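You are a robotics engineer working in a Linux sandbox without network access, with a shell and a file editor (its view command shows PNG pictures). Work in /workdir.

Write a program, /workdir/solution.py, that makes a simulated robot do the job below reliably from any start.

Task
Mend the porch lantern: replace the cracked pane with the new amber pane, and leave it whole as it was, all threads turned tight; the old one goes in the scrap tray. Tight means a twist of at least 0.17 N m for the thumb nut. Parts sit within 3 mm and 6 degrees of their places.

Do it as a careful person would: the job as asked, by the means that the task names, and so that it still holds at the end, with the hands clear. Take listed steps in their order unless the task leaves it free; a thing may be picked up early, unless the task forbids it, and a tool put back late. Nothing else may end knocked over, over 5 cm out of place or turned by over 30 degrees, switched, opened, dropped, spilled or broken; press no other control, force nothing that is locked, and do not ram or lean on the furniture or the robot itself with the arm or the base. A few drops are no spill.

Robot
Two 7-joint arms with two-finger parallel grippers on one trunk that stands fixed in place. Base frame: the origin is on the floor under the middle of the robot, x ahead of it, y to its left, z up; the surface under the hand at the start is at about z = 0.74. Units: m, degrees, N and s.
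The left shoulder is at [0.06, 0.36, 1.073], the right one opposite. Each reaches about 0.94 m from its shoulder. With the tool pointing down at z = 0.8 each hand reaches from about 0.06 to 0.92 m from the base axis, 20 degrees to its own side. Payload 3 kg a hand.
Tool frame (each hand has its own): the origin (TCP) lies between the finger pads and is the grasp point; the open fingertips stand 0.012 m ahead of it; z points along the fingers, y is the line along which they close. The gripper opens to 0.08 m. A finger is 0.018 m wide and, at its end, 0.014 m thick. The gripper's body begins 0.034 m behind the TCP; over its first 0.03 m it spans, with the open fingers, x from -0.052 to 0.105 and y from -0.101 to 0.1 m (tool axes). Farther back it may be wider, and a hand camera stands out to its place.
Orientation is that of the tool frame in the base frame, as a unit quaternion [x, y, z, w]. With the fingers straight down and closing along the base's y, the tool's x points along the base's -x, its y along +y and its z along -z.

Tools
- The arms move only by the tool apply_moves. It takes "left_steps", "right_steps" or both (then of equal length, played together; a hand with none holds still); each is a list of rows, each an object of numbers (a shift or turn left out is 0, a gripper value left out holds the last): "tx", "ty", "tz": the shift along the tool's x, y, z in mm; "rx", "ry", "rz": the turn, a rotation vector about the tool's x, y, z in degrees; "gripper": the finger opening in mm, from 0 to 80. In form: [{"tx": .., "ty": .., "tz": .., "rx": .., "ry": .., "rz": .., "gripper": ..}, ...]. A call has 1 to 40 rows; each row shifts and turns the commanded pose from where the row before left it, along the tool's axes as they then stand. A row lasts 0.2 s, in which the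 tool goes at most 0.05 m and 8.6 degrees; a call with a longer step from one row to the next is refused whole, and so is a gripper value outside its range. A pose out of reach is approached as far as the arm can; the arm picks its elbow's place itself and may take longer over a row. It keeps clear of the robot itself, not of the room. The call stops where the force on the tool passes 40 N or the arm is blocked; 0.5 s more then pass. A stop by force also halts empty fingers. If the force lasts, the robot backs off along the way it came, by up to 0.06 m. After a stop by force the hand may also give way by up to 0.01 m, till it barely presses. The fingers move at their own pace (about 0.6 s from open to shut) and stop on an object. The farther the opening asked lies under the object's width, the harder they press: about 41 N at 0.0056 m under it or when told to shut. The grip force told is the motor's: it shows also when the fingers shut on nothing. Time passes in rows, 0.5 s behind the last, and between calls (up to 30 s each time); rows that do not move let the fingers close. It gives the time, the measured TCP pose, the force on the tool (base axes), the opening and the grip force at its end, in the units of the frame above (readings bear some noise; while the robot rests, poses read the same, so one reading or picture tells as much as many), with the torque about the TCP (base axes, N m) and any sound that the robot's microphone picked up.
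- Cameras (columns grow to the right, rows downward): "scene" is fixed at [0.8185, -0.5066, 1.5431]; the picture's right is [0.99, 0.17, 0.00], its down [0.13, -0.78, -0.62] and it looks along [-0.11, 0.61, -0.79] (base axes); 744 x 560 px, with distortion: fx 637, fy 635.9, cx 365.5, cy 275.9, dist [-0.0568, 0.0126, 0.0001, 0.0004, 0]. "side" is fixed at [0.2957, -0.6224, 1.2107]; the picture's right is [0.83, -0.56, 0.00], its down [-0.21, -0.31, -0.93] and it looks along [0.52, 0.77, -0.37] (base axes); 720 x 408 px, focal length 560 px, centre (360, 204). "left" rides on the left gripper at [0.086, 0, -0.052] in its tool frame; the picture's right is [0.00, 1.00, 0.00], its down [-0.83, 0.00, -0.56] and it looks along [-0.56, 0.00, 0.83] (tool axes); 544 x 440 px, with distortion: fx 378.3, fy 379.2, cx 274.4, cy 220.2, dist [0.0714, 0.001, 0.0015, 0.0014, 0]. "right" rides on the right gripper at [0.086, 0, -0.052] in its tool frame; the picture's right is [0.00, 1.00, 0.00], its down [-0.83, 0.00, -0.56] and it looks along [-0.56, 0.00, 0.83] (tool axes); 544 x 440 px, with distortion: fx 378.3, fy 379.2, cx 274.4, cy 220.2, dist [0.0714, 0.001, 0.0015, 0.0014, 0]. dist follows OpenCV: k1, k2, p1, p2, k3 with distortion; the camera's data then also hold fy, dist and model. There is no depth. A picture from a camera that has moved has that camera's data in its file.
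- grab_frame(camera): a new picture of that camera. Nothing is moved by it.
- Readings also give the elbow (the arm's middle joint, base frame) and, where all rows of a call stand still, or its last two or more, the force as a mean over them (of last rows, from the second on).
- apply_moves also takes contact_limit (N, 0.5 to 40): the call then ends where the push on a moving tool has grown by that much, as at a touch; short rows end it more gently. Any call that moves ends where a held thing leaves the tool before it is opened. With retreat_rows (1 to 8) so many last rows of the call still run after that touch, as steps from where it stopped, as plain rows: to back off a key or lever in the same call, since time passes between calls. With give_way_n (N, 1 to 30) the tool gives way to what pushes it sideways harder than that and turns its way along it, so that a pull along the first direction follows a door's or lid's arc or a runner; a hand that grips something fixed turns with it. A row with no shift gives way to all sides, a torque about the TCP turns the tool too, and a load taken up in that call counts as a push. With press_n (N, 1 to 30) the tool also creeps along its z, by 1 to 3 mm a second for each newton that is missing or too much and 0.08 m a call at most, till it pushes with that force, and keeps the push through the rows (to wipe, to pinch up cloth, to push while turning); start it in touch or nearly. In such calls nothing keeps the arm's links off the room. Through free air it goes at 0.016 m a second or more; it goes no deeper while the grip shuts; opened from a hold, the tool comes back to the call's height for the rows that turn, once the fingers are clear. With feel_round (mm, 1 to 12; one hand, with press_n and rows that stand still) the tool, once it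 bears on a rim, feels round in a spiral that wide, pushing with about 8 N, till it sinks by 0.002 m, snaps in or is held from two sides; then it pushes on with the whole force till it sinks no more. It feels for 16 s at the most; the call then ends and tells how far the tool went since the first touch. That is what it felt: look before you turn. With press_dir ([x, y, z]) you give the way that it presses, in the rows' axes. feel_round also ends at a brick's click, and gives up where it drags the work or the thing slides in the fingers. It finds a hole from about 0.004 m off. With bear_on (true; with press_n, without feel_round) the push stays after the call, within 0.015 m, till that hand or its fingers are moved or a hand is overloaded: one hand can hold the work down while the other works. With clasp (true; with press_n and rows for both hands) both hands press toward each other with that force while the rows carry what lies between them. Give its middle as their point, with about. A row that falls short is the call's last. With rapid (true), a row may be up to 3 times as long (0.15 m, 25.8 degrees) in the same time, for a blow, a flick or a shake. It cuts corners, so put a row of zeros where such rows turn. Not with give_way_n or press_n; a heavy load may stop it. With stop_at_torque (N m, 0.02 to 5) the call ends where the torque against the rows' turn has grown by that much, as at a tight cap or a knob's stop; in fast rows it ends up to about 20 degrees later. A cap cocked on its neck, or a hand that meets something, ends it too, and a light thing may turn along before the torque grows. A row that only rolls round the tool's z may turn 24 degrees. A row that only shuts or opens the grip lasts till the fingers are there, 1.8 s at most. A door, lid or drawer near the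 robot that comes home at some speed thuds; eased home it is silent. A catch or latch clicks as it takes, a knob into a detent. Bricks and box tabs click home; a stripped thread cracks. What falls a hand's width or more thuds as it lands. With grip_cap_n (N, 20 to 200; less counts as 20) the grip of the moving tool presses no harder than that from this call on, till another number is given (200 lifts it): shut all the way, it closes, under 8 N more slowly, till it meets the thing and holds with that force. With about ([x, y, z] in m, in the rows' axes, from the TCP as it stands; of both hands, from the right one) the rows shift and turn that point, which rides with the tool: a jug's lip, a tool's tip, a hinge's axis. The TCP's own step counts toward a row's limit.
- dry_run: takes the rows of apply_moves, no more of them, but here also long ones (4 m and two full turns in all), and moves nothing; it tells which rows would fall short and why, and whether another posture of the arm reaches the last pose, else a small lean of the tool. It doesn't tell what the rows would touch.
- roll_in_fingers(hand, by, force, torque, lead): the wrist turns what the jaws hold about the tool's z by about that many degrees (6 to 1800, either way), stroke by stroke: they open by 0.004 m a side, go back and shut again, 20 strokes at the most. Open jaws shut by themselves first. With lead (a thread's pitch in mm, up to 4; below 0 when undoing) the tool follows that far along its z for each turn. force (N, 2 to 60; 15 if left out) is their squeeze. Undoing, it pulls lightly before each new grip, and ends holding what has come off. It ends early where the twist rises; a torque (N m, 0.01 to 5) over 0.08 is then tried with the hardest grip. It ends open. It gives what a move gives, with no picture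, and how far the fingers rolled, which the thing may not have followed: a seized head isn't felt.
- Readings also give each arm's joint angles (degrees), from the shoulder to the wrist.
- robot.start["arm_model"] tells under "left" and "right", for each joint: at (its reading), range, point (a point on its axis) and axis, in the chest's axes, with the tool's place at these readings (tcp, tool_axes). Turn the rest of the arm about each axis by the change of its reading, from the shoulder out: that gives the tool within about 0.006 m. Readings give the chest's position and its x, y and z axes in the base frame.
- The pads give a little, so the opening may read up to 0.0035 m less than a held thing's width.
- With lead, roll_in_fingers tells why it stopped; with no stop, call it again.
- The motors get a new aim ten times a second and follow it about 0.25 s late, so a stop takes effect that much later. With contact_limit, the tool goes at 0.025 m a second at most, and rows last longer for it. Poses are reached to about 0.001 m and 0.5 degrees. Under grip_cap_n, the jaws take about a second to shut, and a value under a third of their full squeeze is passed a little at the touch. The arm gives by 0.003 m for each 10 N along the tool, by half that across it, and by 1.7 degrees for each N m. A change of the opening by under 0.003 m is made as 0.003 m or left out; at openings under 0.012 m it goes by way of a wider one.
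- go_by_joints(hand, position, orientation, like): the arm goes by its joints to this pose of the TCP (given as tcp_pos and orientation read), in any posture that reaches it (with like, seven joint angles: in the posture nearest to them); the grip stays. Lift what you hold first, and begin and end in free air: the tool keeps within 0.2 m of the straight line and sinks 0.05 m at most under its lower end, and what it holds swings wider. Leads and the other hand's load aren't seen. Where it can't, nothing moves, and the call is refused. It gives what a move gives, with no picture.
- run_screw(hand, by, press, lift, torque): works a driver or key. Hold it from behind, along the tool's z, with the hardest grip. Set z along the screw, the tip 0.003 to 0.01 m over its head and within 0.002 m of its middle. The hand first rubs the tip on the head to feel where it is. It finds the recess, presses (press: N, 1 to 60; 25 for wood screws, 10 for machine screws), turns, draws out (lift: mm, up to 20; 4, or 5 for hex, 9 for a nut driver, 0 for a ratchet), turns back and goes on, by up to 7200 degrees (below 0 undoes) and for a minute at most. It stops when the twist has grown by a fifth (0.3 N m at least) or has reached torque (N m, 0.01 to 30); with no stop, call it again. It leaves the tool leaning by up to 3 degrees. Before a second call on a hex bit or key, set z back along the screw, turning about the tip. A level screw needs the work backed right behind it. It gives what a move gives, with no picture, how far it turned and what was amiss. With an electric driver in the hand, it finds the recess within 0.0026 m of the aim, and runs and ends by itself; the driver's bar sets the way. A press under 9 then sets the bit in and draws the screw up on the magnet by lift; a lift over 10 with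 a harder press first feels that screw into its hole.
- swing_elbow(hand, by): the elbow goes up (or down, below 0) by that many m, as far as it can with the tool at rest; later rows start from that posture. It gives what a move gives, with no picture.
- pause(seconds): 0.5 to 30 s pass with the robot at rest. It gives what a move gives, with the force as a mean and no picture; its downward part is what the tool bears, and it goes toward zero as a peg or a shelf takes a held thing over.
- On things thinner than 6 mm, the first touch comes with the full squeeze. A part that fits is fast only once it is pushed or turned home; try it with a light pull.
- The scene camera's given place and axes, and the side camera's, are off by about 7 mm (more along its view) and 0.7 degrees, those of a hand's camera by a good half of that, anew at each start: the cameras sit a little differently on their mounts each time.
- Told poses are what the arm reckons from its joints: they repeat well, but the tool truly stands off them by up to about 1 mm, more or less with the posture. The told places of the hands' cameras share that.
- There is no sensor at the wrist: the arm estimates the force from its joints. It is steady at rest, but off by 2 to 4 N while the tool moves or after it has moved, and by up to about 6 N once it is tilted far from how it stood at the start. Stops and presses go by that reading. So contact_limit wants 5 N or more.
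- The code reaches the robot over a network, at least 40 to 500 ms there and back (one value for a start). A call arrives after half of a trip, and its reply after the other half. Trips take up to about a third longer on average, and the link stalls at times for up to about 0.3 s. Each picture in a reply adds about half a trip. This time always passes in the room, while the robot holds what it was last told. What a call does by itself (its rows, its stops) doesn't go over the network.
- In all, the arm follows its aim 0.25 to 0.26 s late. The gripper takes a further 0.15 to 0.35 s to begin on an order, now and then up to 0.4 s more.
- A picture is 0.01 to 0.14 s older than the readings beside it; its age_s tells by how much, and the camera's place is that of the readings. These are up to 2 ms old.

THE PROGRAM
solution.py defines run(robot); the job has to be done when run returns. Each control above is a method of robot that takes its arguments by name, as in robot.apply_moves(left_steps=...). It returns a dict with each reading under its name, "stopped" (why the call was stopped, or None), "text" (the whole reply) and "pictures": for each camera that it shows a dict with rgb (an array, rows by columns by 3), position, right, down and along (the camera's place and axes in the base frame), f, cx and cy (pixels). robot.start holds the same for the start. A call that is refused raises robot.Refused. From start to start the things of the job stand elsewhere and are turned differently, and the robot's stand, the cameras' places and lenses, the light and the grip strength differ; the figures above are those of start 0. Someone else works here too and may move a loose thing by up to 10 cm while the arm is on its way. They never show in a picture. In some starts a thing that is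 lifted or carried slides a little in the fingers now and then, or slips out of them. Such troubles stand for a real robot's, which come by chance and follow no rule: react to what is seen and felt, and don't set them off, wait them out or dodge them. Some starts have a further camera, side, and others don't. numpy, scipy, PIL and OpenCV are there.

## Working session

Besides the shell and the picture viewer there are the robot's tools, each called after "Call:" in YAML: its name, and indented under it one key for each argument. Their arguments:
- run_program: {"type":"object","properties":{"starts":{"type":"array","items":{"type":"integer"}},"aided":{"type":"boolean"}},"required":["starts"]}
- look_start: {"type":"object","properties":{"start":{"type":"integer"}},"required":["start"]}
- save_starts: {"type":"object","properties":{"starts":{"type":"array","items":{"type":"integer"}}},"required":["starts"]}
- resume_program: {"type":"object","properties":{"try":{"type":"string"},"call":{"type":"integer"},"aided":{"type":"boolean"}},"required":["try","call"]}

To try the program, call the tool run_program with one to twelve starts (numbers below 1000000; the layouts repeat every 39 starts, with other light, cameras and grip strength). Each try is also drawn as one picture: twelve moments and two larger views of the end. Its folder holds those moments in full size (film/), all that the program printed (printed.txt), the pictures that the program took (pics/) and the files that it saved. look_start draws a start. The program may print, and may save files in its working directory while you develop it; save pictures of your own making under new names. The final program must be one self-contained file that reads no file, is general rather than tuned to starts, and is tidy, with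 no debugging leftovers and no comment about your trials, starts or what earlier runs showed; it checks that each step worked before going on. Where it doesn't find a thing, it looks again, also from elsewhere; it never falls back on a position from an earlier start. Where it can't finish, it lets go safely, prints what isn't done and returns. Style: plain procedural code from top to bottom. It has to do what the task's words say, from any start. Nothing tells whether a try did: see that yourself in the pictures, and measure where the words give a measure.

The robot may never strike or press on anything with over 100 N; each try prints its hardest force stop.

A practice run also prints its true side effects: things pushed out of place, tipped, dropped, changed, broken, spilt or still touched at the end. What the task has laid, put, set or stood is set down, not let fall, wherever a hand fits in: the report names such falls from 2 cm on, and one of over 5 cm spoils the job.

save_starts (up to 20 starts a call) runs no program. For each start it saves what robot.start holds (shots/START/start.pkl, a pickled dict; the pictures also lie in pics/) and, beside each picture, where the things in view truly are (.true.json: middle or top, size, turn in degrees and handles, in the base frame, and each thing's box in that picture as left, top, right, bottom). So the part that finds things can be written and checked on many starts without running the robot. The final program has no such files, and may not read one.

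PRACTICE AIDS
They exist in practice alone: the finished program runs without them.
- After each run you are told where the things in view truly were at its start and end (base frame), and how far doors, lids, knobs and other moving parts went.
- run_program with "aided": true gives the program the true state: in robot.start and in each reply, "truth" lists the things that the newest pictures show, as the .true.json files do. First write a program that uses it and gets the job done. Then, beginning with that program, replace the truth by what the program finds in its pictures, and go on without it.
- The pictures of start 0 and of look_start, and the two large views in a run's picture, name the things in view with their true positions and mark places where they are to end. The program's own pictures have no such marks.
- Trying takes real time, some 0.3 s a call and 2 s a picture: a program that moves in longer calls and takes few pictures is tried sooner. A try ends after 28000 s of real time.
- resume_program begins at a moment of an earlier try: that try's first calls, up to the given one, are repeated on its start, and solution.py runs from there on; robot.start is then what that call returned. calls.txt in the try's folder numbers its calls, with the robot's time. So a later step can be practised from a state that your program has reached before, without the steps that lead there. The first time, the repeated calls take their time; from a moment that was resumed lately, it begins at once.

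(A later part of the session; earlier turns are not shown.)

```bash
cd /workdir && sed -n 360,596p src/job.py; cat dev/ev.sh dev/dl.sh; cat build.sh
```

```text
        for nut in sorted(see_nuts_on(view, TABLE), key=lambda nut: apart(nut, place)):
            sight = on_level(view, project(view, nut), ROOF_TOP)
            if not over_roof(sight) and nut[0] < state["home"][0] + 0.12 and 0.06 < apart(nut, lantern) < 0.55:
                return nut
    raise RuntimeError("a nut is not to be seen")


def roll_nut(nut, yaw, pinch):
    """Grips the nut across with the hand leaning one way and sets it down leaning the other way.

    The pinch is where the nut's middle lies in the tool's frame.
    """
    for angle, opening in ((-33.0, 0), (48.0, 38)):
        lean = np.array([0, angle, 0])
        over = at(nut[:2] - (pointing_down(yaw, lean) @ pinch)[:2], TABLE + 0.034)
        settle("left", over, yaw, lean)
        move("left", at(over, TABLE + 0.016), yaw, lean, contact_limit=6)
        grip("left", opening)
        shift("left", 0.018 * UP)


def turn_nut_over(flat):
    """Takes the gripped nut to a roomy place and rolls it off its rim, or first on to its rim if it lies flat."""
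    place = free_place("left", state["work"][:2] + (-0.02, 0.36), 0.125, state["lantern"], 0.3)
    yaw = bearing(SHOULDER["left"], place) + 90
    if park_nut("left", place, yaw):
        if flat:
            roll_nut(place, yaw, (0.006, 0, 0.0096))
        roll_nut(place, yaw, (-0.003, 0, 0.007))


def centre_nut(nut):
    """Grips a nut on the table from two sides in turn. True if it is then upright and centred in the fingers."""
    yaw = handy_yaw("left", nut, bearing(nut, state["lantern"]), span=105)
    if grasp_loose_nut("left", nut, TABLE + 0.015, yaw - 45, 44) is None:
        return False
    here, flat = tool("left")[0], reading("left", "gripper_width") > 0.019
    let_go("left", 36, 0.06)
    upright = see_nut(picture("left"), at(here, TABLE + 0.014, 0)) is not None
    move("left", here, contact_limit=10)
    for swing in (90, -90):
        spin("left", swing)
        if grip("left", 0) > 0.019:
            if not upright:
                turn_nut_over(flat and swing > 0)
            return upright
        grip("left", 36)
    let_go("left", 44)
    return False


def fetch_nut():
    """Leaves a nut in the left hand. One that lies by the lantern or out of reach is first put somewhere handier."""
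    work = state["work"]
    for _ in range(12):
        nut = find_nut()
        state["nut"] = nut[:2]
        if apart(nut, state["lantern"]) < ELBOW_ROOM:
            away = nut + (ELBOW_ROOM + 0.03) * heading(bearing(nut, state["lantern"]))
            move_lantern(at(free_place(nearest_hand(away), away[:2], 0.09, nut), *work[2:]))
        hand = "left" if reaches("left", *nut[:2]) and nut[1] > -0.28 else "right"
        if hand == "right" or apart(state["lantern"], work) > 0.06 and apart(nut, work) < ELBOW_ROOM + 0.005:
            place = parking_place(work) if hand == "left" else free_place("left", work[:2] - (0.1, 0.18), 0.04, work)
            yaw = handy_yaw(hand, nut, bearing(nut, state["lantern"]))
            if grasp_loose_nut(hand, nut, TABLE + 0.015, yaw, 44) is not None and not park_nut(hand, place):
                clear_roof()
        elif apart(state["lantern"], work) > 0.06:
            move_lantern(work)
        elif centre_nut(nut):
            return
    raise RuntimeError("a nut could not be picked up")


def start_nut(index):
    """Sets a nut on that stud and gives it its first turn. True if it then sits there."""
    fetch_nut()
    start = stroke_ends(stud_place(index, 0))[1]
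    stud = None
    for _ in range(3):
        guess = stud_place(index, STUD_TOP)
        travel("left", at(guess, OVER_LANTERN), start)
        stud = see_stud(picture("left"), guess)
        if stud is not None or not holding("left"):
            break
        find_lantern("left")
    if stud is None and holding("left"):
        raise RuntimeError("a stud is not to be seen")
    if not holding("left") or not settle("left", at(stud, STUD_TOP + 0.024), start, within=0.0005) or not holding("left"):
        park_nut("left", state["nut"])
        return False
    move("left", at(stud, STUD_TOP + 0.006), start, contact_limit=8)
    if holding("left") and tool("left")[0][2] > STUD_TOP + 0.0135:
        feel_round("left", 3)
    if holding("left"):
        shift("left", -0.002 * UP)
        spin("left", -90, 6)
    state["nut"] = stud[:2]
    if abs(lantern_turn()) > 20:
        raise RuntimeError("a nut has jammed on its stud")
    top = at(stud_place(index, 0), NUT_TOP + 0.006, 0)
    nut = see_nut(look("left", top, -90, 0.12), top)
    return nut is not None and apart(nut, top) < 0.004


def tighten(index):
    """Screws the nut down till the lantern turns along with it or the fingers keep slipping, both past the twist asked for."""
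    start, stops = stroke_ends(stud_place(index, 0))[1], 0
    run_nut(grasp_nut_on_stud(index, NUT_TOP + 0.0058, start), -(THREAD - 90 - 120))
    lantern_turn()
    for _ in range(16):
        grasp_nut_on_stud(index, NUT_TOP, start - 90)
        shift("left", -0.003 * UP)
        stops += spin("left", -45, 3, stop_at_torque=0.22)
        spin("left", -20, 2)
        if lantern_turn() < -8 or stops > 7:
            top = at(stud_place(index, 0), NUT_TOP, 0)
            nut = see_nut(look("left", top, -90, 0.12), top, 0.0029)
            return nut is not None and nut[2] < NUT_TOP + 0.0015
    return False


def put_nuts_on():
    for index in (1, 0):
        for _ in range(8):
            keep_lantern_near("left")
            if start_nut(index):
                break
            clear_roof()
        else:
            raise RuntimeError("a nut would not go on its stud")
        if not tighten(index):
            raise RuntimeError("a nut would not go tight on the roof")
        state["screwed"][index] = True


# The roof

def find_roof():
    """The roof on the lantern, seated or not, or on the table."""
    roof, lantern = state["roof"], state["lantern"]
    if apart(roof, lantern) < 0.13:
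        found = see_roof(look("right", lantern, 0, 0.2), at(lantern, POST_TOP + 0.006, roof[3]), 0.006)
        if found is not None:
            return found
    return seek("right", see_roof, at(roof, TABLE, roof[3]), "the roof")


def park_roof(place):
    for _ in range(7):
        roof = state["roof"] = find_roof()
        on_table = roof[2] < TABLE + 0.01
        if on_table and apart(roof, place) < 0.02:
            return
        hand = nearest_hand(roof) if on_table else "right"
        outward = handy_yaw(hand, place, bearing(place, state["lantern"]))
        yaw = handy_yaw(hand, roof, bearing(roof, state["lantern"])) if on_table else outward
        if grasp_knob(hand, roof, yaw) is not None:
            if shift(hand, 0.02 * UP, step=0.005) and not holding(hand):
                let_go(hand, 64)
                continue
            set_down(hand, at(place, TABLE + KNOB), outward, 64)
            state["roof"] = at(tool(hand)[0], TABLE, roof[3] + tool(hand)[1] - yaw)
    raise RuntimeError("the roof could not be set aside")


def take_roof_off():
    keep_lantern_near("right")
    state["roof"] = state["lantern"]
    park_roof(free_place("right", state["work"][:2] + (-0.08, -0.185), 0.08, state["lantern"]))
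    state["roofed"] = False


def roof_is_seated(roof):
    if abs(roof[2] - POST_TOP) > 0.002:
        return False
    state["lantern"] = at(roof, POST_TOP, wrap(roof[3], state["lantern"][3], 180))
    for index in (0, 1):
        stud = stud_place(index, STUD_TOP)
        if see_stud(look("right", stud, 90, 0.12, 20), stud) is None:
            return False
    return True


def put_roof_on():
    for _ in range(6):
        roof = state["roof"] = find_roof()
        if roof_is_seated(roof):
            state["roofed"] = True
            return
        hand, lantern, first = "right", state["lantern"], 90
        if roof[2] < TABLE + 0.01:
            hand = nearest_hand(roof)
            lantern = find_lantern(hand)
            first = handy_yaw(hand, roof, bearing(roof, lantern))
        roof = grasp_knob(hand, roof, first)
        if roof is None:
            continue
        twist = roof[3] - first
        yaw = handy_yaw(hand, lantern, lantern[3] - twist, 180)
        travel(hand, at(lantern, OVER_LANTERN), yaw)
        here = tool(hand)[0]
        state["roof"] = at(here, POST_TOP, yaw + twist)
        if holding(hand):
            gripped = at(here, here[2] - KNOB, tool(hand)[1] + twist)
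            held = see_held_roof(picture(hand), gripped)
            held = gripped if held is None else held
            goal = lantern[:3] + here - held[:3]
            yaw = tool(hand)[1] + wrap(lantern[3] - held[3], 0, 180)
            if settle(hand, goal + 0.018 * UP, yaw, within=0.0005):
                move(hand, goal - 0.004 * UP, yaw, contact_limit=8)
                if holding(hand) and tool(hand)[0][2] > goal[2] + 0.004:
                    feel_round(hand, 4)
        if holding(hand) and tool(hand)[0][2] > goal[2] + 0.016:
            shift(hand, -0.04 * UP, contact_limit=8)
        let_go(hand, 64)
    raise RuntimeError("the roof would not go on")


# A pane that has slipped out of the fingers

def find_loose_pane(guess, cracked):
    """The middle and axes of the cracked or the whole pane outside the lantern, on which two looks agree."""
    lantern = state["lantern"]
    walls = [lantern + (0, 0, 0, state["side"] + yaw) for yaw in (-90, 0, 90)]
    views = [(guess, -90), (guess, 90)] + [(lantern[:3] + distance * heading(angle), yaw) for distance, angle, yaw in (
        (0.1, 0, 180), (0.25, 0, 0), (0.34, -50, 0), (0.25, 60, 0), (0.13, 180, 0), (0.2, -90, 90), (0.14, 90, -90))]
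    for place, yaw in views:
        view = look(nearest_hand(place), at(place, TABLE), yaw, 0.36, 18)
        for pane in sorted(see_loose_panes(view, walls), key=lambda pane: apart(pane, guess)):
            normal = rotation(pane[3:])[:, 2]
            facing = bearing(normal * np.sign(normal @ (view["position"] - pane[:3])), (0, 0))
            if abs(normal[2]) > 0.8:
                facing = bearing(pane, lantern) if apart(pane, lantern) < 0.22 else 0
            view = look(nearest_hand(pane), pane, facing, 0.25)
            for seen in see_loose_panes(view, walls):
                axes = rotation(seen[3:])
                cracks = see_cracks(view, seen[:3], axes[:, 0], axes[:, 1], 0.36)
#!/bin/sh
for d in runs/$1_*; do echo "== ${d#runs/}: $(grep -E 'left the tool|MISS|False|regrip_pane t|clear_roof t|pick_up_pane t|turn_nut_over t|sound' $d/log.txt | sed 's/the held thing left the tool.*/SLIP/; s/  */ /g' | cut -c1-60 | tr '\n' ';')"; done
#!/bin/sh
grep -vE 'see_pane_top|see_frame|see_table|see_tray|see_new_pane|straighten' runs/$1/log.txt | sed 's/the force on the tool changed.*/F/; s/the torque grew.*/TQ/' | cut -c1-${2:-150}
#!/bin/sh
cd /workdir; cat src/motion.py src/vision.py src/things.py src/job.py "$@" > solution.py && python -m py_compile solution.py && wc -l solution.py
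```

```bash
cd /workdir && cat dev/wrap.py dev/res.py; sh dev/dl.sh 051_start32 160 | tail -40
```

```text
# ---- development logging ----
import pickle, sys, time, traceback
def log(*a):
    with open('log.txt','a') as f: print(*a,file=f)
def _fmt(x):
    if isinstance(x,np.ndarray): return '['+' '.join(('%.4f'%v if abs(v)<2 else '%.1f'%v) for v in x.ravel()[:9])+']'
    if isinstance(x,(list,tuple)): return '('+','.join(_fmt(v) for v in x)+')'
    if isinstance(x,dict): return 'view'
    if isinstance(x,(float,np.floating)): return '%.4g'%x
    return getattr(x,'__name__',str(x))
_D={'depth':0,'n':0,'truth':None}
def _truth(p,names):
    ts=[t for t in _D['truth'] or [] if t['name'] in names and 'centre' in t]
    if not ts or p is None: return ''
    t=min(ts,key=lambda t:apart(t['centre'],p))
    return ' T:%s d%s z%.3f y%.0f t%s'%(t['name'].split()[-1],np.round((p[:2]-t['centre'][:2])*1000,1).tolist(),t['centre'][2],t['yaw'],t['tilt'])
def picture(hand):
    r=state['robot'].grab_frame(camera=hand); _D['n']+=1; _D['truth']=r.get('truth'); f=sys._getframe(1)
    while f.f_code.co_name in('look','w','grasp','seek'): f=f.f_back
    pickle.dump({**state['now'],**r,'mount':state['mounts'].get(hand),'state':{k:v for k,v in state.items() if k not in('robot','now')}},open('%03d_%s.pkl'%(_D['n'],f.f_code.co_name),'wb'))
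    return developed(r['pictures'][hand],state['mounts'].get(hand))
_NAMES={'see_flat_pane':['amber pane','cracked pane'],'see_held_roof':['lantern roof'],'see_roof':['lantern roof'],'see_frame':['lantern frame'],'see_tray':['scrap tray'],'see_new_pane':['amber pane'],'see_nut':['thumb nut']}
def _wrap(name,enter):
    g=globals()[name]
    def w(*a,**k):
        ind=' '*_D['depth']
        if enter: log(ind+'> %s t%.0f'%(name,state['now']['clock']),*[_fmt(x) for x in a])
        _D['depth']+=1; _D['q']=''
        try: r=g(*a,**k)
        finally: _D['depth']-=1
        if r is not None or not enter: log(ind+'%s #%d %s%s'%(name,_D['n'],_fmt(r),_D['q'] if not enter else '')+(_truth(r,_NAMES[name]) if name in _NAMES else ''))
        return r
    w.__name__=name; globals()[name]=w
_match=match
def match(*a,**k):
    r=_match(*a,**k); _D['q']=' q%.2f'%r[1]; return r
_play=play
def play(hand,rows,**o):
    r=_play(hand,rows,**o); n=state['now']; snd=[l for l in n['text'].split('\n') if 'sound' in l]
    if r or snd or 'feel_round' in o: log(' '*_D['depth']+'! t%.0f %s %s y%.0f w%s'%(n['clock'],hand[0],_fmt(tool(hand)[0]),tool(hand)[1],reading(hand,'gripper_width')),(n['stopped'] or 'feel'*('feel_round' in o)).split('): ')[-1][:52],*snd)
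    return r
for _n in 'pane_is_seated see_flat_pane see_loose_panes see_table_edge see_held_roof see_roof see_frame see_tray see_new_pane see_nut see_stud see_nuts_on see_cracks see_pane_top solve_mount free_place held_pane lies_in_tray set_down'.split(): _wrap(_n,False)
for _n in 'bring_lantern_near find_cracked_pane take_nuts_off take_roof_off scrap_old_pane fit_new_pane put_roof_on put_nuts_on put_lantern_back move_lantern calibrate unscrew lantern_turn lift_nut_off run_nut clear_roof fetch_nut centre_nut turn_nut_over roll_nut start_nut tighten regrip_pane lower_into_slots lay_in_tray take_new_pane withdraw park_roof pick_up_pane find_loose_pane slide_pane scoop_pane draw_lantern_from fetch_pane'.split(): _wrap(_n,True)
_spin=spin
def spin(hand,deg,rate=24.0,**o):
    a=reading(hand,'ft_torque')[2]; y=tool(hand)[1]; r=_spin(hand,deg,rate,**o)
    if rate<=8: log(' '*_D['depth']+'spin %.0f of %.0f Tz %.3f > %.3f Fz %.1f'%(tool(hand)[1]-y,deg,a,reading(hand,'ft_torque')[2],reading(hand,'wrist_force')[2]))
    return r
_straighten=straighten
def straighten(hand):
    a=reading(hand,'joint angles'); t=state['now']['clock']; p=tool(hand)[0]; _straighten(hand); b=reading(hand,'joint angles')
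    if state['now']['clock']>t: log(' '*_D['depth']+'straighten',hand[0],'%.1fs'%(state['now']['clock']-t),np.round(a).astype(int),np.round(b).astype(int),np.round((tool(hand)[0]-p)*1000),state['now']['stopped'] or '')
_grasp=grasp
def grasp(hand,*a):
    r=_grasp(hand,*a); log(' '*_D['depth']+'grasp %s t%.0f %s w%s'%('ok' if r is not None else 'MISS',state['now']['clock'],_fmt(tool(hand)[0]),reading(hand,'gripper_width'))); return r
_run=run
def run(robot):
    t=time.process_time()
    try: _run(robot)
    except Exception: print(traceback.format_exc()[-700:])
    print('clock',state['now']['clock'],'pics',_D['n'],'cpu %.0f'%(time.process_time()-t))
"""res.py RUN PIC 'python body'  -> builds solution.py that restores the state saved with picture PIC and runs the body; prints the call number"""
import sys,glob,pickle,re,os,numpy as np
run,n,body=sys.argv[1],int(sys.argv[2]),sys.argv[3]
d=pickle.load(open(glob.glob('runs/%s/%03d_*.pkl'%(run,n))[0],'rb'))
calls=[l.split() for l in open('runs/%s/calls.txt'%run)]
g=[c for c in calls if len(c)>3 and c[3]=='grab_frame']
first=pickle.load(open(sorted(glob.glob('runs/%s/[0-9]*.pkl'%run))[0],'rb'))
c=min(g,key=lambda c:abs(float(c[1])-d['clock']-0.2))
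np.set_printoptions(precision=8)
src='''

from numpy import array
def run(robot):
    state.clear()
    state.update(%r)
    state.update(robot=robot, now=robot.pause(seconds=0.5))
    try:
%s
        print("ok")
    except (RuntimeError, robot.Refused) as trouble:
        print("Stopped", trouble)
'''%(d.get('state',{}),'\n'.join('        '+l for l in body.split('\n')))
open('/tmp/res_body.py','w').write(src)
os.system('./build.sh /tmp/res_body.py dev/wrap.py '+' '.join(sys.argv[4:]))
print('call',c[:2],'clock',d['clock'])
> fetch_nut t892
 see_nuts_on #1 ([0.4819 0.0469 0.7490],[0.4328 0.3409 0.7490],[0.3173 0.2970 0.7490])
 free_place #2 [0.3425 -0.0800]
 see_nuts_on #3 ([0.3192 0.2971 0.7490])
 grasp ok t924 [0.3196 0.2962 0.7552] w0.0222
  ! t940 r [0.3425 -0.0800 0.7544] y-0 w0.0216 F
 set_down #3 True
 see_nuts_on #4 ([0.3405 -0.0790 0.7490])
 > centre_nut t956 [0.3405 -0.0790 0.7490]
  see_nuts_on #5 ([0.3407 -0.0803 0.7490])
  grasp ok t976 [0.3407 -0.0800 0.7553] w0.0216
  see_nut #6 [0.3405 -0.0799 0.7540 -0.0125] q0.38 T:nut d[-0.5, 0.1] z0.747 y-155 t0
 centre_nut #6 True
```

```bash
cd /workdir && cp -r src src_v051 && ./build.sh dev/wrap.py
```

```text
1583 solution.py
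```

Call:
run_program:
  starts: [39,40,41,42,43,44,45,46,47,48]
  aided: true

```text
start 39: the program ran to its end; ended at 1232 s after 676 calls; force stops 0; side effects: none; picture: runs/052_start39/film.png
truly, at the start (base frame, m): amber pane middle [0.752, 0.181, 0.807], turned 36.0 degrees; amber pane middle [0.728, -0.001, 0.817], turned 0.0 degrees; amber pane middle [0.728, 0.091, 0.817], turned -180.0 degrees; lantern roof middle [0.728, 0.045, 0.905], turned -90.0 degrees; thumb nut middle [0.682, 0.091, 0.889], turned -90.0 degrees; thumb nut middle [0.774, -0.001, 0.889], turned -90.0 degrees; cracked pane middle [0.682, 0.045, 0.817], turned -90.0 degrees; scrap tray top [0.768, -0.101, 0.744], turned 95.0 degrees; scrap tray middle [0.768, -0.101, 0.752], turned 95.0 degrees; lantern frame middle [0.728, 0.045, 0.815], turned -90.0 degrees; pane stand middle [0.75, 0.184, 0.755], turned 36.0 degrees; lantern leaflet middle [0.993, -0.073, 0.873], turned -92.0 degrees; pine blank middle [0.748, 0.333, 0.749], turned 0.0 degrees
truly, at the end (base frame, m): amber pane middle [0.681, 0.046, 0.817], turned 90.0 degrees; lantern roof middle [0.728, 0.046, 0.905], turned -90.0 degrees; thumb nut middle [0.681, 0.092, 0.889], turned 110.0 degrees; thumb nut middle [0.773, 0.0, 0.889], turned 73.0 degrees; cracked pane middle [0.785, -0.1, 0.745], turned 95.0 degrees; scrap tray top [0.768, -0.101, 0.744], turned 95.0 degrees
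The lantern is mended.
clock 1231.7 pics 114 cpu 132

start 40: the program ran to its end; ended at 2161 s after 1129 calls; force stops 0; side effects: none; picture: runs/052_start40/film.png
truly, at the start (base frame, m): amber pane middle [0.634, 0.169, 0.807], turned -22.0 degrees; amber pane middle [0.678, -0.001, 0.817], turned 0.0 degrees; amber pane middle [0.678, 0.091, 0.817], turned -180.0 degrees; lantern roof middle [0.678, 0.045, 0.905], turned -90.0 degrees; thumb nut middle [0.632, 0.091, 0.889], turned -90.0 degrees; thumb nut middle [0.724, -0.001, 0.889], turned -90.0 degrees; cracked pane middle [0.632, 0.045, 0.817], turned -90.0 degrees; scrap tray top [0.708, -0.19, 0.744], turned -90.0 degrees; pane stand middle [0.635, 0.172, 0.755], turned -22.0 degrees; lantern frame middle [0.678, 0.045, 0.815], turned -90.0 degrees; pine blank middle [0.698, 0.333, 0.749], turned 0.0 degrees; aluminum fence middle [0.698, 0.417, 0.766], turned 0.0 degrees; scrap tray middle [0.708, -0.19, 0.752], turned -90.0 degrees; stop peg middle [0.658, 0.468, 0.767], turned -90.0 degrees; peg holder middle [0.698, 0.44, 0.75], turned -90.0 degrees; stop peg middle [0.738, 0.468, 0.767], turned -90.0 degrees
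truly, at the end (base frame, m): amber pane middle [0.633, 0.045, 0.817], turned 90.0 degrees; amber pane middle [0.679, -0.001, 0.817], turned 1.0 degrees; lantern roof middle [0.679, 0.045, 0.905], turned -90.0 degrees; thumb nut middle [0.633, 0.091, 0.889], turned 86.0 degrees; thumb nut middle [0.725, 0.0, 0.889], turned 14.0 degrees; cracked pane middle [0.725, -0.191, 0.745], turned 90.0 degrees
The lantern is mended.
clock 2161.1 pics 176 cpu 172

start 41: the program ran to its end; ended at 2039 s after 977 calls; force stops 0; side effects: none; picture: runs/052_start41/film.png
truly, at the start (base frame, m): amber pane middle [0.672, 0.106, 0.807], turned 5.0 degrees; amber pane middle [0.778, -0.101, 0.817], turned 0.0 degrees; amber pane middle [0.778, -0.009, 0.817], turned -180.0 degrees; lantern roof middle [0.778, -0.055, 0.905], turned -90.0 degrees; thumb nut middle [0.732, -0.009, 0.889], turned -90.0 degrees; thumb nut middle [0.824, -0.101, 0.889], turned -90.0 degrees; cracked pane middle [0.732, -0.055, 0.817], turned -90.0 degrees; scrap tray top [0.808, -0.29, 0.744], turned -90.0 degrees; scrap tray middle [0.808, -0.29, 0.752], turned -90.0 degrees; pane stand middle [0.672, 0.109, 0.755], turned 5.0 degrees; aluminum fence middle [0.798, 0.317, 0.766], turned 0.0 degrees; stop peg middle [0.758, 0.368, 0.767], turned -90.0 degrees; pine blank middle [0.798, 0.233, 0.749], turned 0.0 degrees; lantern frame middle [0.778, -0.055, 0.815], turned -90.0 degrees; peg holder middle [0.798, 0.34, 0.75], turned -90.0 degrees; star knob middle [0.67, 0.445, 0.752], turned 90.0 degrees
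truly, at the end (base frame, m): amber pane middle [0.729, -0.055, 0.817], turned 91.0 degrees; amber pane middle [0.775, -0.008, 0.817], turned -179.0 degrees; lantern roof middle [0.776, -0.054, 0.905], turned -89.0 degrees; thumb nut middle [0.823, -0.099, 0.889], turned 41.0 degrees; thumb nut middle [0.729, -0.009, 0.889], turned -85.0 degrees; cracked pane middle [0.825, -0.289, 0.745], turned 90.0 degrees; scrap tray top [0.808, -0.29, 0.744], turned -90.0 degrees
The lantern is mended.
clock 2039.2 pics 156 cpu 158

start 42: the program ran to its end; ended at 1432 s after 746 calls; force stops 0; side effects: scrap tray was pushed out of place; picture: runs/052_start42/film.png
truly, at the start (base frame, m): amber pane middle [0.722, 0.175, 0.807], turned 35.0 degrees; amber pane middle [0.678, -0.001, 0.817], turned 0.0 degrees; amber pane middle [0.678, 0.091, 0.817], turned -180.0 degrees; lantern roof middle [0.678, 0.045, 0.905], turned -90.0 degrees; thumb nut middle [0.632, 0.091, 0.889], turned -90.0 degrees; thumb nut middle [0.724, -0.001, 0.889], turned -90.0 degrees; cracked pane middle [0.632, 0.045, 0.817], turned -90.0 degrees; scrap tray top [0.708, -0.19, 0.744], turned -90.0 degrees; aluminum fence middle [0.698, 0.417, 0.766], turned 0.0 degrees; pine blank middle [0.698, 0.333, 0.749], turned 0.0 degrees; stop peg middle [0.658, 0.468, 0.767], turned -90.0 degrees; peg holder middle [0.698, 0.44, 0.75], turned -90.0 degrees; pane stand middle [0.72, 0.178, 0.755], turned 35.0 degrees; stop peg middle [0.738, 0.468, 0.767], turned -90.0 degrees; scrap tray middle [0.708, -0.19, 0.752], turned -90.0 degrees; star knob middle [0.57, 0.545, 0.752], turned 90.0 degrees
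truly, at the end (base frame, m): amber pane middle [0.632, 0.045, 0.817], turned 90.0 degrees; amber pane middle [0.677, 0.092, 0.817], turned -180.0 degrees; lantern roof middle [0.678, 0.045, 0.905], turned -90.0 degrees; thumb nut middle [0.631, 0.091, 0.889], turned 40.0 degrees; thumb nut middle [0.723, -0.001, 0.889], turned 51.0 degrees; cracked pane middle [0.778, -0.193, 0.745], turned 89.0 degrees; scrap tray top [0.761, -0.192, 0.744], turned -91.0 degrees
The lantern is mended.
clock 1431.9 pics 121 cpu 138

start 43: the program ran to its end; ended at 1494 s after 679 calls; force stops 0; side effects: none; picture: runs/052_start43/film.png
truly, at the start (base frame, m): amber pane middle [0.705, 0.166, 0.807], turned 18.0 degrees; amber pane middle [0.728, -0.001, 0.817], turned 0.0 degrees; amber pane middle [0.728, 0.091, 0.817], turned -180.0 degrees; lantern roof middle [0.728, 0.045, 0.905], turned -90.0 degrees; thumb nut middle [0.682, 0.091, 0.889], turned -90.0 degrees; thumb nut middle [0.774, -0.001, 0.889], turned -90.0 degrees; cracked pane middle [0.682, 0.045, 0.817], turned -90.0 degrees; scrap tray top [0.758, -0.19, 0.744], turned -90.0 degrees; scrap tray middle [0.758, -0.19, 0.752], turned -90.0 degrees; lantern frame middle [0.728, 0.045, 0.815], turned -90.0 degrees; pane stand middle [0.704, 0.169, 0.755], turned 18.0 degrees
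truly, at the end (base frame, m): amber pane middle [0.683, 0.046, 0.817], turned 91.0 degrees; amber pane middle [0.73, 0.0, 0.817], turned 1.0 degrees; lantern roof middle [0.729, 0.046, 0.905], turned -90.0 degrees; thumb nut middle [0.682, 0.091, 0.889], turned 102.0 degrees; thumb nut middle [0.775, 0.0, 0.889], turned 84.0 degrees; cracked pane middle [0.775, -0.191, 0.745], turned 90.0 degrees; scrap tray top [0.758, -0.19, 0.744], turned -90.0 degrees
The lantern is mended.
clock 1494.1 pics 110 cpu 125

start 44: the program ran to its end; ended at 1370 s after 690 calls; force stops 0; side effects: none; picture: runs/052_start44/film.png
truly, at the start (base frame, m): amber pane middle [0.755, 0.154, 0.807], turned 2.0 degrees; amber pane middle [0.678, -0.001, 0.817], turned 0.0 degrees; amber pane middle [0.724, 0.045, 0.817], turned 90.0 degrees; amber pane middle [0.678, 0.091, 0.817], turned -180.0 degrees; lantern roof middle [0.678, 0.045, 0.905], turned -90.0 degrees; thumb nut middle [0.632, 0.091, 0.889], turned -90.0 degrees; thumb nut middle [0.724, -0.001, 0.889], turned -90.0 degrees; cracked pane middle [0.632, 0.045, 0.817], turned -90.0 degrees; scrap tray top [0.708, -0.19, 0.744], turned -90.0 degrees; scrap tray middle [0.708, -0.19, 0.752], turned -90.0 degrees
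truly, at the end (base frame, m): amber pane middle [0.632, 0.044, 0.817], turned 90.0 degrees; amber pane middle [0.724, 0.044, 0.817], turned 90.0 degrees; amber pane middle [0.678, 0.091, 0.817], turned 180.0 degrees; lantern roof middle [0.678, 0.045, 0.905], turned -90.0 degrees; thumb nut middle [0.632, 0.09, 0.889], turned 91.0 degrees; thumb nut middle [0.724, -0.002, 0.889], turned 83.0 degrees; cracked pane middle [0.725, -0.19, 0.745], turned 90.0 degrees; scrap tray top [0.708, -0.19, 0.744], turned -90.0 degrees
The lantern is mended.
clock 1369.6 pics 113 cpu 133

start 45: the program ran to its end; ended at 1640 s after 919 calls; force stops 0; side effects: none; picture: runs/052_start45/film.png
truly, at the start (base frame, m): amber pane middle [0.831, 0.263, 0.807], turned 2.0 degrees; amber pane middle [0.778, 0.049, 0.817], turned 0.0 degrees; amber pane middle [0.778, 0.141, 0.817], turned -180.0 degrees; lantern roof middle [0.778, 0.095, 0.905], turned -90.0 degrees; thumb nut middle [0.732, 0.141, 0.889], turned -90.0 degrees; thumb nut middle [0.824, 0.049, 0.889], turned -90.0 degrees; cracked pane middle [0.732, 0.095, 0.817], turned -90.0 degrees; scrap tray top [0.808, -0.14, 0.744], turned -90.0 degrees; scrap tray middle [0.808, -0.14, 0.752], turned -90.0 degrees; lantern frame middle [0.778, 0.095, 0.815], turned -90.0 degrees
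truly, at the end (base frame, m): amber pane middle [0.732, 0.093, 0.817], turned 90.0 degrees; amber pane middle [0.777, 0.14, 0.817], turned 180.0 degrees; lantern roof middle [0.778, 0.093, 0.905], turned -90.0 degrees; thumb nut middle [0.731, 0.14, 0.889], turned 21.0 degrees; thumb nut middle [0.823, 0.047, 0.889], turned 73.0 degrees; cracked pane middle [0.825, -0.14, 0.745], turned 90.0 degrees; scrap tray top [0.808, -0.14, 0.744], turned -90.0 degrees; star knob middle [0.67, 0.595, 0.752], turned 90.0 degrees
The lantern is mended.
clock 1640.0 pics 159 cpu 149

start 46: the program ran to its end; ended at 1284 s after 731 calls; force stops 0; side effects: none; picture: runs/052_start46/film.png
truly, at the start (base frame, m): amber pane middle [0.766, 0.242, 0.807], turned 3.0 degrees; amber pane middle [0.678, -0.001, 0.817], turned 0.0 degrees; amber pane middle [0.724, 0.045, 0.817], turned 90.0 degrees; amber pane middle [0.678, 0.091, 0.817], turned -180.0 degrees; lantern roof middle [0.678, 0.045, 0.905], turned -90.0 degrees; thumb nut middle [0.632, 0.091, 0.889], turned -90.0 degrees; thumb nut middle [0.724, -0.001, 0.889], turned -90.0 degrees; cracked pane middle [0.632, 0.045, 0.817], turned -90.0 degrees; scrap tray top [0.708, -0.19, 0.744], turned -90.0 degrees; scrap tray middle [0.708, -0.19, 0.752], turned -90.0 degrees; lantern frame middle [0.678, 0.045, 0.815], turned -90.0 degrees; pine blank middle [0.698, 0.333, 0.749], turned 0.0 degrees
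truly, at the end (base frame, m): amber pane middle [0.632, 0.044, 0.817], turned 90.0 degrees; amber pane middle [0.679, -0.002, 0.817], turned 0.0 degrees; amber pane middle [0.725, 0.045, 0.817], turned 90.0 degrees; amber pane middle [0.678, 0.091, 0.817], turned -180.0 degrees; lantern roof middle [0.679, 0.045, 0.905], turned -90.0 degrees; thumb nut middle [0.633, 0.091, 0.889], turned 78.0 degrees; thumb nut middle [0.725, -0.001, 0.889], turned 33.0 degrees; cracked pane middle [0.725, -0.191, 0.745], turned 90.0 degrees; scrap tray top [0.708, -0.19, 0.744], turned -90.0 degrees; star knob middle [0.57, 0.545, 0.752], turned 90.0 degrees; stop peg middle [0.658, 0.468, 0.767], turned -90.0 degrees
The lantern is mended.
clock 1284.1 pics 113 cpu 130

start 47: the program ran to its end; ended at 1245 s after 688 calls; force stops 0; side effects: none; picture: runs/052_start47/film.png
truly, at the start (base frame, m): amber pane middle [0.652, 0.191, 0.807], turned -16.0 degrees; amber pane middle [0.678, -0.051, 0.817], turned 0.0 degrees; amber pane middle [0.678, 0.041, 0.817], turned -180.0 degrees; lantern roof middle [0.678, -0.005, 0.905], turned -90.0 degrees; thumb nut middle [0.632, 0.041, 0.889], turned -90.0 degrees; thumb nut middle [0.724, -0.051, 0.889], turned -90.0 degrees; cracked pane middle [0.632, -0.005, 0.817], turned -90.0 degrees; scrap tray top [0.708, -0.24, 0.744], turned -90.0 degrees; pane stand middle [0.653, 0.194, 0.755], turned -16.0 degrees; pine blank middle [0.698, 0.283, 0.749], turned 0.0 degrees; aluminum fence middle [0.698, 0.367, 0.766], turned 0.0 degrees; lantern frame middle [0.678, -0.005, 0.815], turned -90.0 degrees; stop peg middle [0.658, 0.418, 0.767], turned -90.0 degrees; peg holder middle [0.698, 0.39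, 0.75], turned -90.0 degrees; stop peg middle [0.738, 0.418, 0.767], turned -90.0 degrees; scrap tray middle [0.708, -0.24, 0.752], turned -90.0 degrees
truly, at the end (base frame, m): amber pane middle [0.632, -0.006, 0.817], turned 90.0 degrees; amber pane middle [0.679, -0.052, 0.817], turned 1.0 degrees; lantern roof middle [0.678, -0.006, 0.905], turned -90.0 degrees; thumb nut middle [0.632, 0.04, 0.889], turned 93.0 degrees; thumb nut middle [0.725, -0.052, 0.889], turned 50.0 degrees; cracked pane middle [0.725, -0.242, 0.745], turned 90.0 degrees; scrap tray top [0.708, -0.24, 0.744], turned -90.0 degrees; star knob middle [0.57, 0.495, 0.752], turned 90.0 degrees
The lantern is mended.
clock 1245.0 pics 113 cpu 132

start 48: the program ran to its end; ended at 1375 s after 743 calls; force stops 0; side effects: none; picture: runs/052_start48/film.png
truly, at the start (base frame, m): amber pane middle [0.727, 0.18, 0.807], turned 26.0 degrees; amber pane middle [0.678, -0.001, 0.817], turned 0.0 degrees; amber pane middle [0.724, 0.045, 0.817], turned 90.0 degrees; amber pane middle [0.678, 0.091, 0.817], turned -180.0 degrees; lantern roof middle [0.678, 0.045, 0.905], turned -90.0 degrees; thumb nut middle [0.632, 0.091, 0.889], turned -90.0 degrees; thumb nut middle [0.724, -0.001, 0.889], turned -90.0 degrees; cracked pane middle [0.632, 0.045, 0.817], turned -90.0 degrees; scrap tray top [0.708, -0.19, 0.744], turned -90.0 degrees; aluminum fence middle [0.698, 0.417, 0.766], turned 0.0 degrees; pine blank middle [0.698, 0.333, 0.749], turned 0.0 degrees; stop peg middle [0.658, 0.468, 0.767], turned -90.0 degrees; pane stand middle [0.725, 0.182, 0.755], turned 26.0 degrees; peg holder middle [0.698, 0.44, 0.75], turned -90.0 degrees; scrap tray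 middle [0.708, -0.19, 0.752], turned -90.0 degrees; stop peg middle [0.738, 0.468, 0.767], turned -90.0 degrees
truly, at the end (base frame, m): amber pane middle [0.633, 0.044, 0.817], turned 90.0 degrees; amber pane middle [0.725, 0.045, 0.817], turned 90.0 degrees; amber pane middle [0.679, 0.091, 0.817], turned 180.0 degrees; lantern roof middle [0.679, 0.045, 0.905], turned -90.0 degrees; thumb nut middle [0.633, 0.091, 0.889], turned 58.0 degrees; thumb nut middle [0.725, -0.001, 0.889], turned 40.0 degrees; cracked pane middle [0.725, -0.191, 0.745], turned 90.0 degrees; scrap tray top [0.708, -0.19, 0.744], turned -90.0 degrees
The lantern is mended.
clock 1375.1 pics 118 cpu 135
```

```bash
cd /workdir && sh dev/ev.sh 052; grep -n -A45 '> scrap_old_pane' runs/052_start42/log.txt | cut -c1-170
```

```text
== 052_start39:  grasp MISS t713 [0.4119 -0.1595 0.8277] w0.0637;
== 052_start40:  ! t705 l [0.5806 0.0258 1.0213] y-90 w0.0 SLIP; pane_is_seated #65 False; > fetch_pane t724 [0.5806 0.0258 1.0213] False; > pick_up_pane t750 [0.5806 0.0258 1.0213] False; > find_loose_pane t758 [0.5806 0.0258 1.0213] False; > find_loose_pane t792 [0.5520 0.0378 0.7516] False; lower_into_slots #81 False; > regrip_pane t964 right 0.097; lower_into_slots #85 False; > regrip_pane t1018 right 0.0949; lower_into_slots #89 False; > regrip_pane t1082 right 0.0948; lower_into_slots #93 False; > regrip_pane t1132 right 0.0948; lower_into_slots #97 False; > regrip_pane t1183 right 0.0952; lower_into_slots #101 False; > regrip_pane t1243 right 0.0951; ! t1398 l [0.3746 0.2226 0.9107] y-26 w0.0 SLIP; start_nut #119 False; > clear_roof t1398; ! t1450 r [0.3192 0.2599 0.9031] y-38 w0.0 SLIP; set_down #126 False; > clear_roof t1453; ! t1598 l [0.3429 -0.1528 0.8749] y44 w0.0 SLIP; start_nut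 #136 False; > clear_roof t1598;
== 052_start41:  ! t411 l [0.5328 0.1900 0.8832] y0 w0.0 SLIP; set_down #38 False; > clear_roof t414; ! t579 l [0.4733 0.1479 0.9595] y-0 w0.0 SLIP; set_down #47 False; > clear_roof t582; ! t705 r [0.6733 -0.1251 0.9780] y92 w0.0 SLIP; lies_in_tray #62 False; > pick_up_pane t725 [0.6733 -0.1251 0.9780] True; > turn_nut_over t1135 True; ! t1166 l [0.5218 0.3419 0.7738] y87 w0.0 SLIP; centre_nut #99 False; > turn_nut_over t1227 True; centre_nut #103 False; > turn_nut_over t1317 True; centre_nut #107 False; ! t1410 l [0.5105 0.2669 0.9595] y-17 w0.0 SLIP; start_nut #111 False; > clear_roof t1410;
== 052_start42:  ! t784 r [0.3575 -0.1721 0.9037] y67 w0.0 SLIP; ! t812 r [0.3579 -0.1736 0.9432] y68 w0.0 SLIP;
== 052_start43: 
== 052_start44: 
== 052_start45:  ! t354 l [0.5423 0.2564 0.9613] y13 w0.0 SLIP; set_down #38 False; > clear_roof t356; ! t815 l [0.5314 0.3097 0.8665] y-43 w0.0 SLIP; start_nut #82 False; > clear_roof t815; ! t866 l [0.5143 0.2625 0.9602] y-17 w0.0 SLIP; start_nut #90 False; > clear_roof t866; ! t1233 l [0.5311 0.3101 0.8592] y-43 w0.0 SLIP; start_nut #125 False; > clear_roof t1233; > turn_nut_over t1284 True; ! t1289 l [0.4623 0.4353 1.0441] y34 w0.0 SLIP; set_down #133 False; centre_nut #133 False; > turn_nut_over t1319 True; centre_nut #137 False;
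== 052_start46: 
== 052_start47: 
== 052_start48: 
78:> scrap_old_pane t575
79- straighten r 3.9s [ 20 -37  22 169  18  47  26] [ 37 -42   1 165   1  58  37] [-0. -0. 60.] 
80- see_tray #50 [0.7079 -0.1893 0.7400 -0.2911] q0.60 T:tray d[-0.1, 0.7] z0.752 y-90 t0
81- see_frame #51 [0.4354 0.0126 0.8782 197.1] q0.94 T:frame d[-0.6, 0.6] z0.815 y107 t0
82- see_cracks #52 0.1002
83- > fetch_pane t593 [0.4357 0.0126 0.8780 197.0] True
84-  see_frame #53 [0.4357 0.0123 0.8782 197.1] q0.95 T:frame d[-0.3, 0.3] z0.815 y107 t0
85-  see_cracks #54 0.09656
86-  see_frame #55 [0.4361 0.0117 0.8782 197.1] q0.83 T:frame d[0.1, -0.3] z0.815 y107 t0
87-  grasp ok t619 [0.4800 0.0249 0.8590] w0.0025
88- fetch_pane #55 [0.0000 0.0000 0.1010]
89- see_tray #56 [0.7614 -0.1933 0.7400 -1.0811] q0.42 T:tray d[0.4, -1.3] z0.752 y-91 t0
90- held_pane #57 [0.0000 0.0032 0.1208]
91- > lay_in_tray t630 right [0.7614 -0.1933 0.7400 -1.0811] 0.1208
92-  ! t637 r [0.7979 -0.1943 0.8671] y89 w0.0017 the force on the tool changed by as much as was aske
93- lies_in_tray #58 True
94-> fit_new_pane t659
95- straighten l 2.9s [  8 -22 -38 130 -14  69 -22] [-33 -17  -1 130  -1  67 -34] [-0.  0.  0.] 
96- see_frame #59 [0.4362 0.0112 0.8780 197.1] q0.79 T:frame d[0.2, -0.8] z0.815 y107 t0
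97- > take_new_pane t669
98-  straighten l 4.6s [-12  -2  55 132   2  50  42] [ 40  -3   3 130   0  52  43] [ 0.  0. 23.] 
99-   see_pane_top #60 None
100-   see_pane_top #60 None
101-   see_pane_top #60 None
102-   see_pane_top #60 [0.6747 0.3351 0.8670 -0.5297]
103-   see_pane_top #60 [0.7236 0.1724 0.8670 34.4]
104-   see_pane_top #60 None
105-   see_pane_top #60 None
106-   see_pane_top #60 None
107-   see_pane_top #60 None
108-   see_pane_top #60 None
109-  see_new_pane #60 [0.7236 0.1724 0.8670 34.4 -2.9] T:pane d[1.6, -2.6] z0.807 y35 t3
110-   see_pane_top #61 None
111-   see_pane_top #61 [0.7239 0.1726 0.8670 34.5]
112-   see_pane_top #61 None
113-   see_pane_top #61 [0.6892 0.3258 0.8670 -0.5621]
114-   see_pane_top #61 [0.6984 0.3196 0.8670 -0.2652]
115-   see_pane_top #61 None
116-   see_pane_top #61 [0.6958 0.3199 0.8670 -1.2525]
117-   see_pane_top #61 [0.7044 0.3196 0.8670 -0.3264]
118-   see_pane_top #61 [0.6839 0.3201 0.8670 -1.2373]
119-   see_pane_top #61 [0.6892 0.3258 0.8670 -0.5590]
120-   see_pane_top #61 [0.6783 0.3197 0.8670 -0.3620]
121-  see_new_pane #61 [0.7239 0.1726 0.8670 34.5 -2.9] T:pane d[1.9, -2.4] z0.807 y35 t3
122-   see_pane_top #62 [0.7243 0.1725 0.8670 34.4]
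123-   see_pane_top #62 [0.7184 0.1685 0.8670 34.4]
```

View /workdir/runs/052_start42/film.png

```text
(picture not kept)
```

```bash
cd /workdir && cat dev/pk.py; python dev/pk.py v/a.png 2 1 runs/052_start42/055_*.pkl runs/052_start42/056_*.pkl; awk '$2>615 && $2<640' runs/052_start42/calls.txt | cut -c1-200; grep -n -A130 '> pick_up_pane' runs/052_start40/log.txt | grep -v see_pane_top | cut -c1-150 | head -90
```

```text
import sys,cv2,numpy as np,pickle
out=sys.argv[1]; n=int(sys.argv[2]); sc=float(sys.argv[3]); ims=[]
for f in sys.argv[4:]:
    d=pickle.load(open(f,'rb')); im=list(d['pictures'].values())[0]['rgb'][:,:,::-1]
    im=cv2.resize(im,(int(544*sc),int(440*sc)),interpolation=cv2.INTER_CUBIC if sc>1 else cv2.INTER_AREA)
    cv2.putText(im,f.split('/')[-1][:-4],(5,18),0,0.55,(0,255,255),1); ims.append(im)
while len(ims)%n: ims.append(ims[0]*0)
cv2.imwrite(out,np.vstack([np.hstack(ims[i:i+n]) for i in range(0,len(ims),n)]))
287 617.1 s apply_moves
288 618.8 s apply_moves
289 624.5 s apply_moves
290 625.7 s apply_moves
291 628.4 s apply_moves
292 630.1 s apply_moves
293 630.3 s grab_frame
294 632.9 s grab_frame
295 634.7 s apply_moves
296 637.0 s apply_moves
297 638.1 s apply_moves
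298 639.8 s apply_moves
160:  > pick_up_pane t750 [0.5806 0.0258 1.0213] False
161-   see_table_edge #69 -0.3544
162-   > find_loose_pane t758 [0.5806 0.0258 1.0213] False
163-    see_loose_panes #70 ([0.5522 0.0376 0.7527 6.6 7.7 68.0],[0.7262 -0.1882 0.7477 -125.0 -129.4 -7.3])
164-    see_loose_panes #71 ([0.5520 0.0378 0.7516 -144.6 -98.1 10.0])
165-    see_cracks #71 0
166-   find_loose_pane #71 ([0.5520 0.0378 0.7516],[0.3662 0.9194 -0.1435 0.9294 -0.3689 0.0079 -0.0457 -0.1363 -0.9896])
167-   > slide_pane t775 [0.5719 0.0368 0.7516] [0.6319 0.0335 0.7516] 176.9
168-    ! t788 l [0.5721 0.0362 0.7638] y-183 w0.04 the force on the tool changed by as much as was aske
169-   > find_loose_pane t792 [0.5520 0.0378 0.7516] False
170-    see_loose_panes #72 ([0.5886 0.0346 0.7413 -149.0 -100.8 0.1316])
171-    see_loose_panes #73 ([0.5884 0.0347 0.7420 -101.1 149.1 0.7074])
172-    see_cracks #73 0
173-   find_loose_pane #73 ([0.5884 0.0347 0.7420],[-0.3705 -0.9288 -0.0067 -0.9288 0.3705 0.0050 -0.0022 0.0080 -1.0000])
174-   see_flat_pane #74 [0.5887 0.0344 0.7401 -22.0] q1.00 T:pane d[-0.3, 0.4] z0.741 y-112 t90
175-   > slide_pane t806 [0.5887 0.0344 0.8780] [0.5743 -0.0728] 183.8 -40 70
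176-    ! t828 r [0.5890 0.0347 0.7563] y184 w0.0698 the force on the tool changed by as much as was aske
177-   see_flat_pane #75 [0.5724 -0.0720 0.7402 -62.4] q1.00 T:pane d[-1.6, 0.0] z0.741 y-152 t90
178-   > slide_pane t835 [0.5724 -0.0720 0.8780] [0.5427 -0.1053] 143.6 -15.62 70
179-    ! t846 r [0.5717 -0.0723 0.7563] y144 w0.0698 the force on the tool changed by as much as was aske
180-   see_flat_pane #76 [0.5456 -0.1044 0.7402 -77.7] q1.00 T:pane d[-1.4, 0.6] z0.741 y-167 t90
181-   > slide_pane t852 [0.5456 -0.1044 0.7402] [0.5278 -0.2619] 129 -22.27 70
182-    ! t864 r [0.5455 -0.1041 0.7560] y129 w0.0698 the force on the tool changed by as much as was aske
183-   see_flat_pane #77 [0.5290 -0.2623 0.7401 79.7] q1.00 T:pane d[-1.0, 0.7] z0.741 y170 t90
184-   > slide_pane t875 [0.5290 -0.2623 0.7401] [0.4278 -0.3369] 107 0.2513 70
185-    ! t889 r [0.5293 -0.2617 0.7559] y107 w0.0698 the force on the tool changed by as much as was aske
186-   see_flat_pane #78 [0.4291 -0.3365 0.7402 79.7] q1.00 T:pane d[-0.9, 0.5] z0.741 y170 t90
187-   > scoop_pane t899 [0.4291 -0.3365 0.7402 79.7]
188-   scoop_pane #78 [0.0000 0.0000 0.0970]
189-  pick_up_pane #78 [0.0000 0.0000 0.0970]
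190- fetch_pane #78 [0.0000 0.0000 0.0970]
191- held_pane #79 [-0.0013 0.0023 0.0970]
192- > lower_into_slots t926 right [-0.0013 0.0023 0.0970]
193-  see_frame #80 [0.4414 0.0250 0.8780 -179.9] q0.66 T:frame d[-1.6, 0.0] z0.815 y90 t0
194-  see_frame #81 [0.4414 0.0243 0.8782 -180.0] q0.67 T:frame d[-1.6, -0.7] z0.815 y90 t0
195-  ! t959 r [0.4899 0.0234 0.9757] y90 w0.0025 the force on the tool changed by as much as was aske
196- lower_into_slots #81 False
197- see_frame #82 [0.4410 0.0247 0.8782 -180.0] q0.72 T:frame d[-2.0, -0.3] z0.815 y90 t0
198- > regrip_pane t964 right 0.097
199-  ! t978 r [0.6627 0.0244 0.8381] y90 w0.0025 the force on the tool changed by as much as was aske
200- regrip_pane #82 [nan 0.0000 0.0949]
201- held_pane #83 [-0.0029 0.0012 0.0949]
202- > lower_into_slots t986 right [-0.0029 0.0012 0.0949]
203-  see_frame #84 [0.4415 0.0244 0.8782 -180.0] q0.77 T:frame d[-1.5, -0.6] z0.815 y90 t0
204-  see_frame #85 [0.4419 0.0241 0.8782 -180.2] q0.74 T:frame d[-1.1, -0.9] z0.815 y90 t0
205-  ! t1013 r [0.4889 0.0214 0.9721] y90 w0.0025 the force on the tool changed by as much as was aske
206- lower_into_slots #85 False
207- see_frame #86 [0.4417 0.0234 0.8783 -180.7] q0.75 T:frame d[-1.3, -0.6] z0.815 y90 t0
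208- > regrip_pane t1018 right 0.0949
209-  ! t1032 r [0.6633 0.0203 0.8353] y89 w0.0025 the force on the tool changed by as much as was aske
210- regrip_pane #86 [nan 0.0000 0.0948]
211- held_pane #87 [-0.0019 0.0008 0.0948]
212- > lower_into_slots t1040 right [-0.0019 0.0008 0.0948]
213-  see_frame #88 [0.4420 0.0235 0.8781 -180.8] q0.75 T:frame d[-1.0, -0.5] z0.815 y90 t0
214-  see_frame #89 [0.4421 0.0234 0.8782 -180.8] q0.69 T:frame d[-0.9, -0.6] z0.815 y90 t0
215-  ! t1077 r [0.4894 0.0208 0.9724] y89 w0.0025 the force on the tool changed by as much as was aske
216- lower_into_slots #89 False
217- see_frame #90 [0.4420 0.0229 0.8781 -181.1] q0.77 T:frame d[-2.0, -0.1] z0.815 y89 t0
218- > regrip_pane t1082 right 0.0948
219-  ! t1095 r [0.6639 0.0188 0.8350] y89 w0.0025 the force on the tool changed by as much as was aske
220- regrip_pane #90 [nan 0.0000 0.0948]
221- held_pane #91 [-0.0013 0.0012 0.0948]
222- > lower_into_slots t1103 right [-0.0013 0.0012 0.0948]
223-  see_frame #92 [0.4423 0.0228 0.8781 -181.2] q0.78 T:frame d[-1.7, -0.2] z0.815 y89 t0
224-  see_frame #93 [0.4425 0.0228 0.8781 -181.3] q0.74 T:frame d[-1.5, -0.2] z0.815 y89 t0
225-  ! t1127 r [0.4889 0.0211 0.9720] y89 w0.0025 the force on the tool changed by as much as was aske
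226- lower_into_slots #93 False
227- see_frame #94 [0.4421 0.0229 0.8782 -181.2] q0.75 T:frame d[-1.9, -0.1] z0.815 y89 t0
228- > regrip_pane t1132 right 0.0948
229-  ! t1146 r [0.6640 0.0183 0.8347] y89 w0.0025 the force on the tool changed by as much as was aske
230- regrip_pane #94 [nan 0.0000 0.0952]
231- held_pane #95 [-0.0017 0.0005 0.0952]
232- > lower_into_slots t1154 right [-0.0017 0.0005 0.0952]
233-  see_frame #96 [0.4425 0.0226 0.8781 -181.4] q0.73 T:frame d[-1.5, -0.4] z0.815 y89 t0
234-  see_frame #97 [0.4427 0.0223 0.8782 -181.5] q0.69 T:frame d[-1.3, -0.7] z0.815 y89 t0
235-  ! t1178 r [0.4889 0.0196 0.9720] y89 w0.0025 the force on the tool changed by as much as was aske
236- lower_into_slots #97 False
237- see_frame #98 [0.4420 0.0217 0.8782 -181.8] q0.77 T:frame d[-2.0, -0.3] z0.815 y88 t0
238- > regrip_pane t1183 right 0.0952
239-  ! t1197 r [0.6633 0.0149 0.8352] y88 w0.0025 the force on the tool changed by as much as was aske
240- regrip_pane #98 [nan 0.0000 0.0951]
241- held_pane #99 [-0.0009 0.0014 0.0951]
242- > lower_into_slots t1204 right [-0.0009 0.0014 0.0951]
243-  see_frame #100 [0.4426 0.0215 0.8780 -182.0] q0.73 T:frame d[-1.4, -0.5] z0.815 y88 t0
244-  see_frame #101 [0.4427 0.0214 0.8782 -182.1] q0.74 T:frame d[-1.3, -0.6] z0.815 y88 t0
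245-  ! t1238 r [0.4897 0.0186 0.9718] y88 w0.0025 the force on the tool changed by as much as was aske
246- lower_into_slots #101 False
247- see_frame #102 [0.4426 0.0202 0.8782 -182.8] q0.75 T:frame d[-1.4, 0.2] z0.815 y88 t0
248- > regrip_pane t1243 right 0.0951
249-  ! t1257 r [0.6634 0.0096 0.8355] y87 w0.0025 the force on the tool changed by as much as was aske
```

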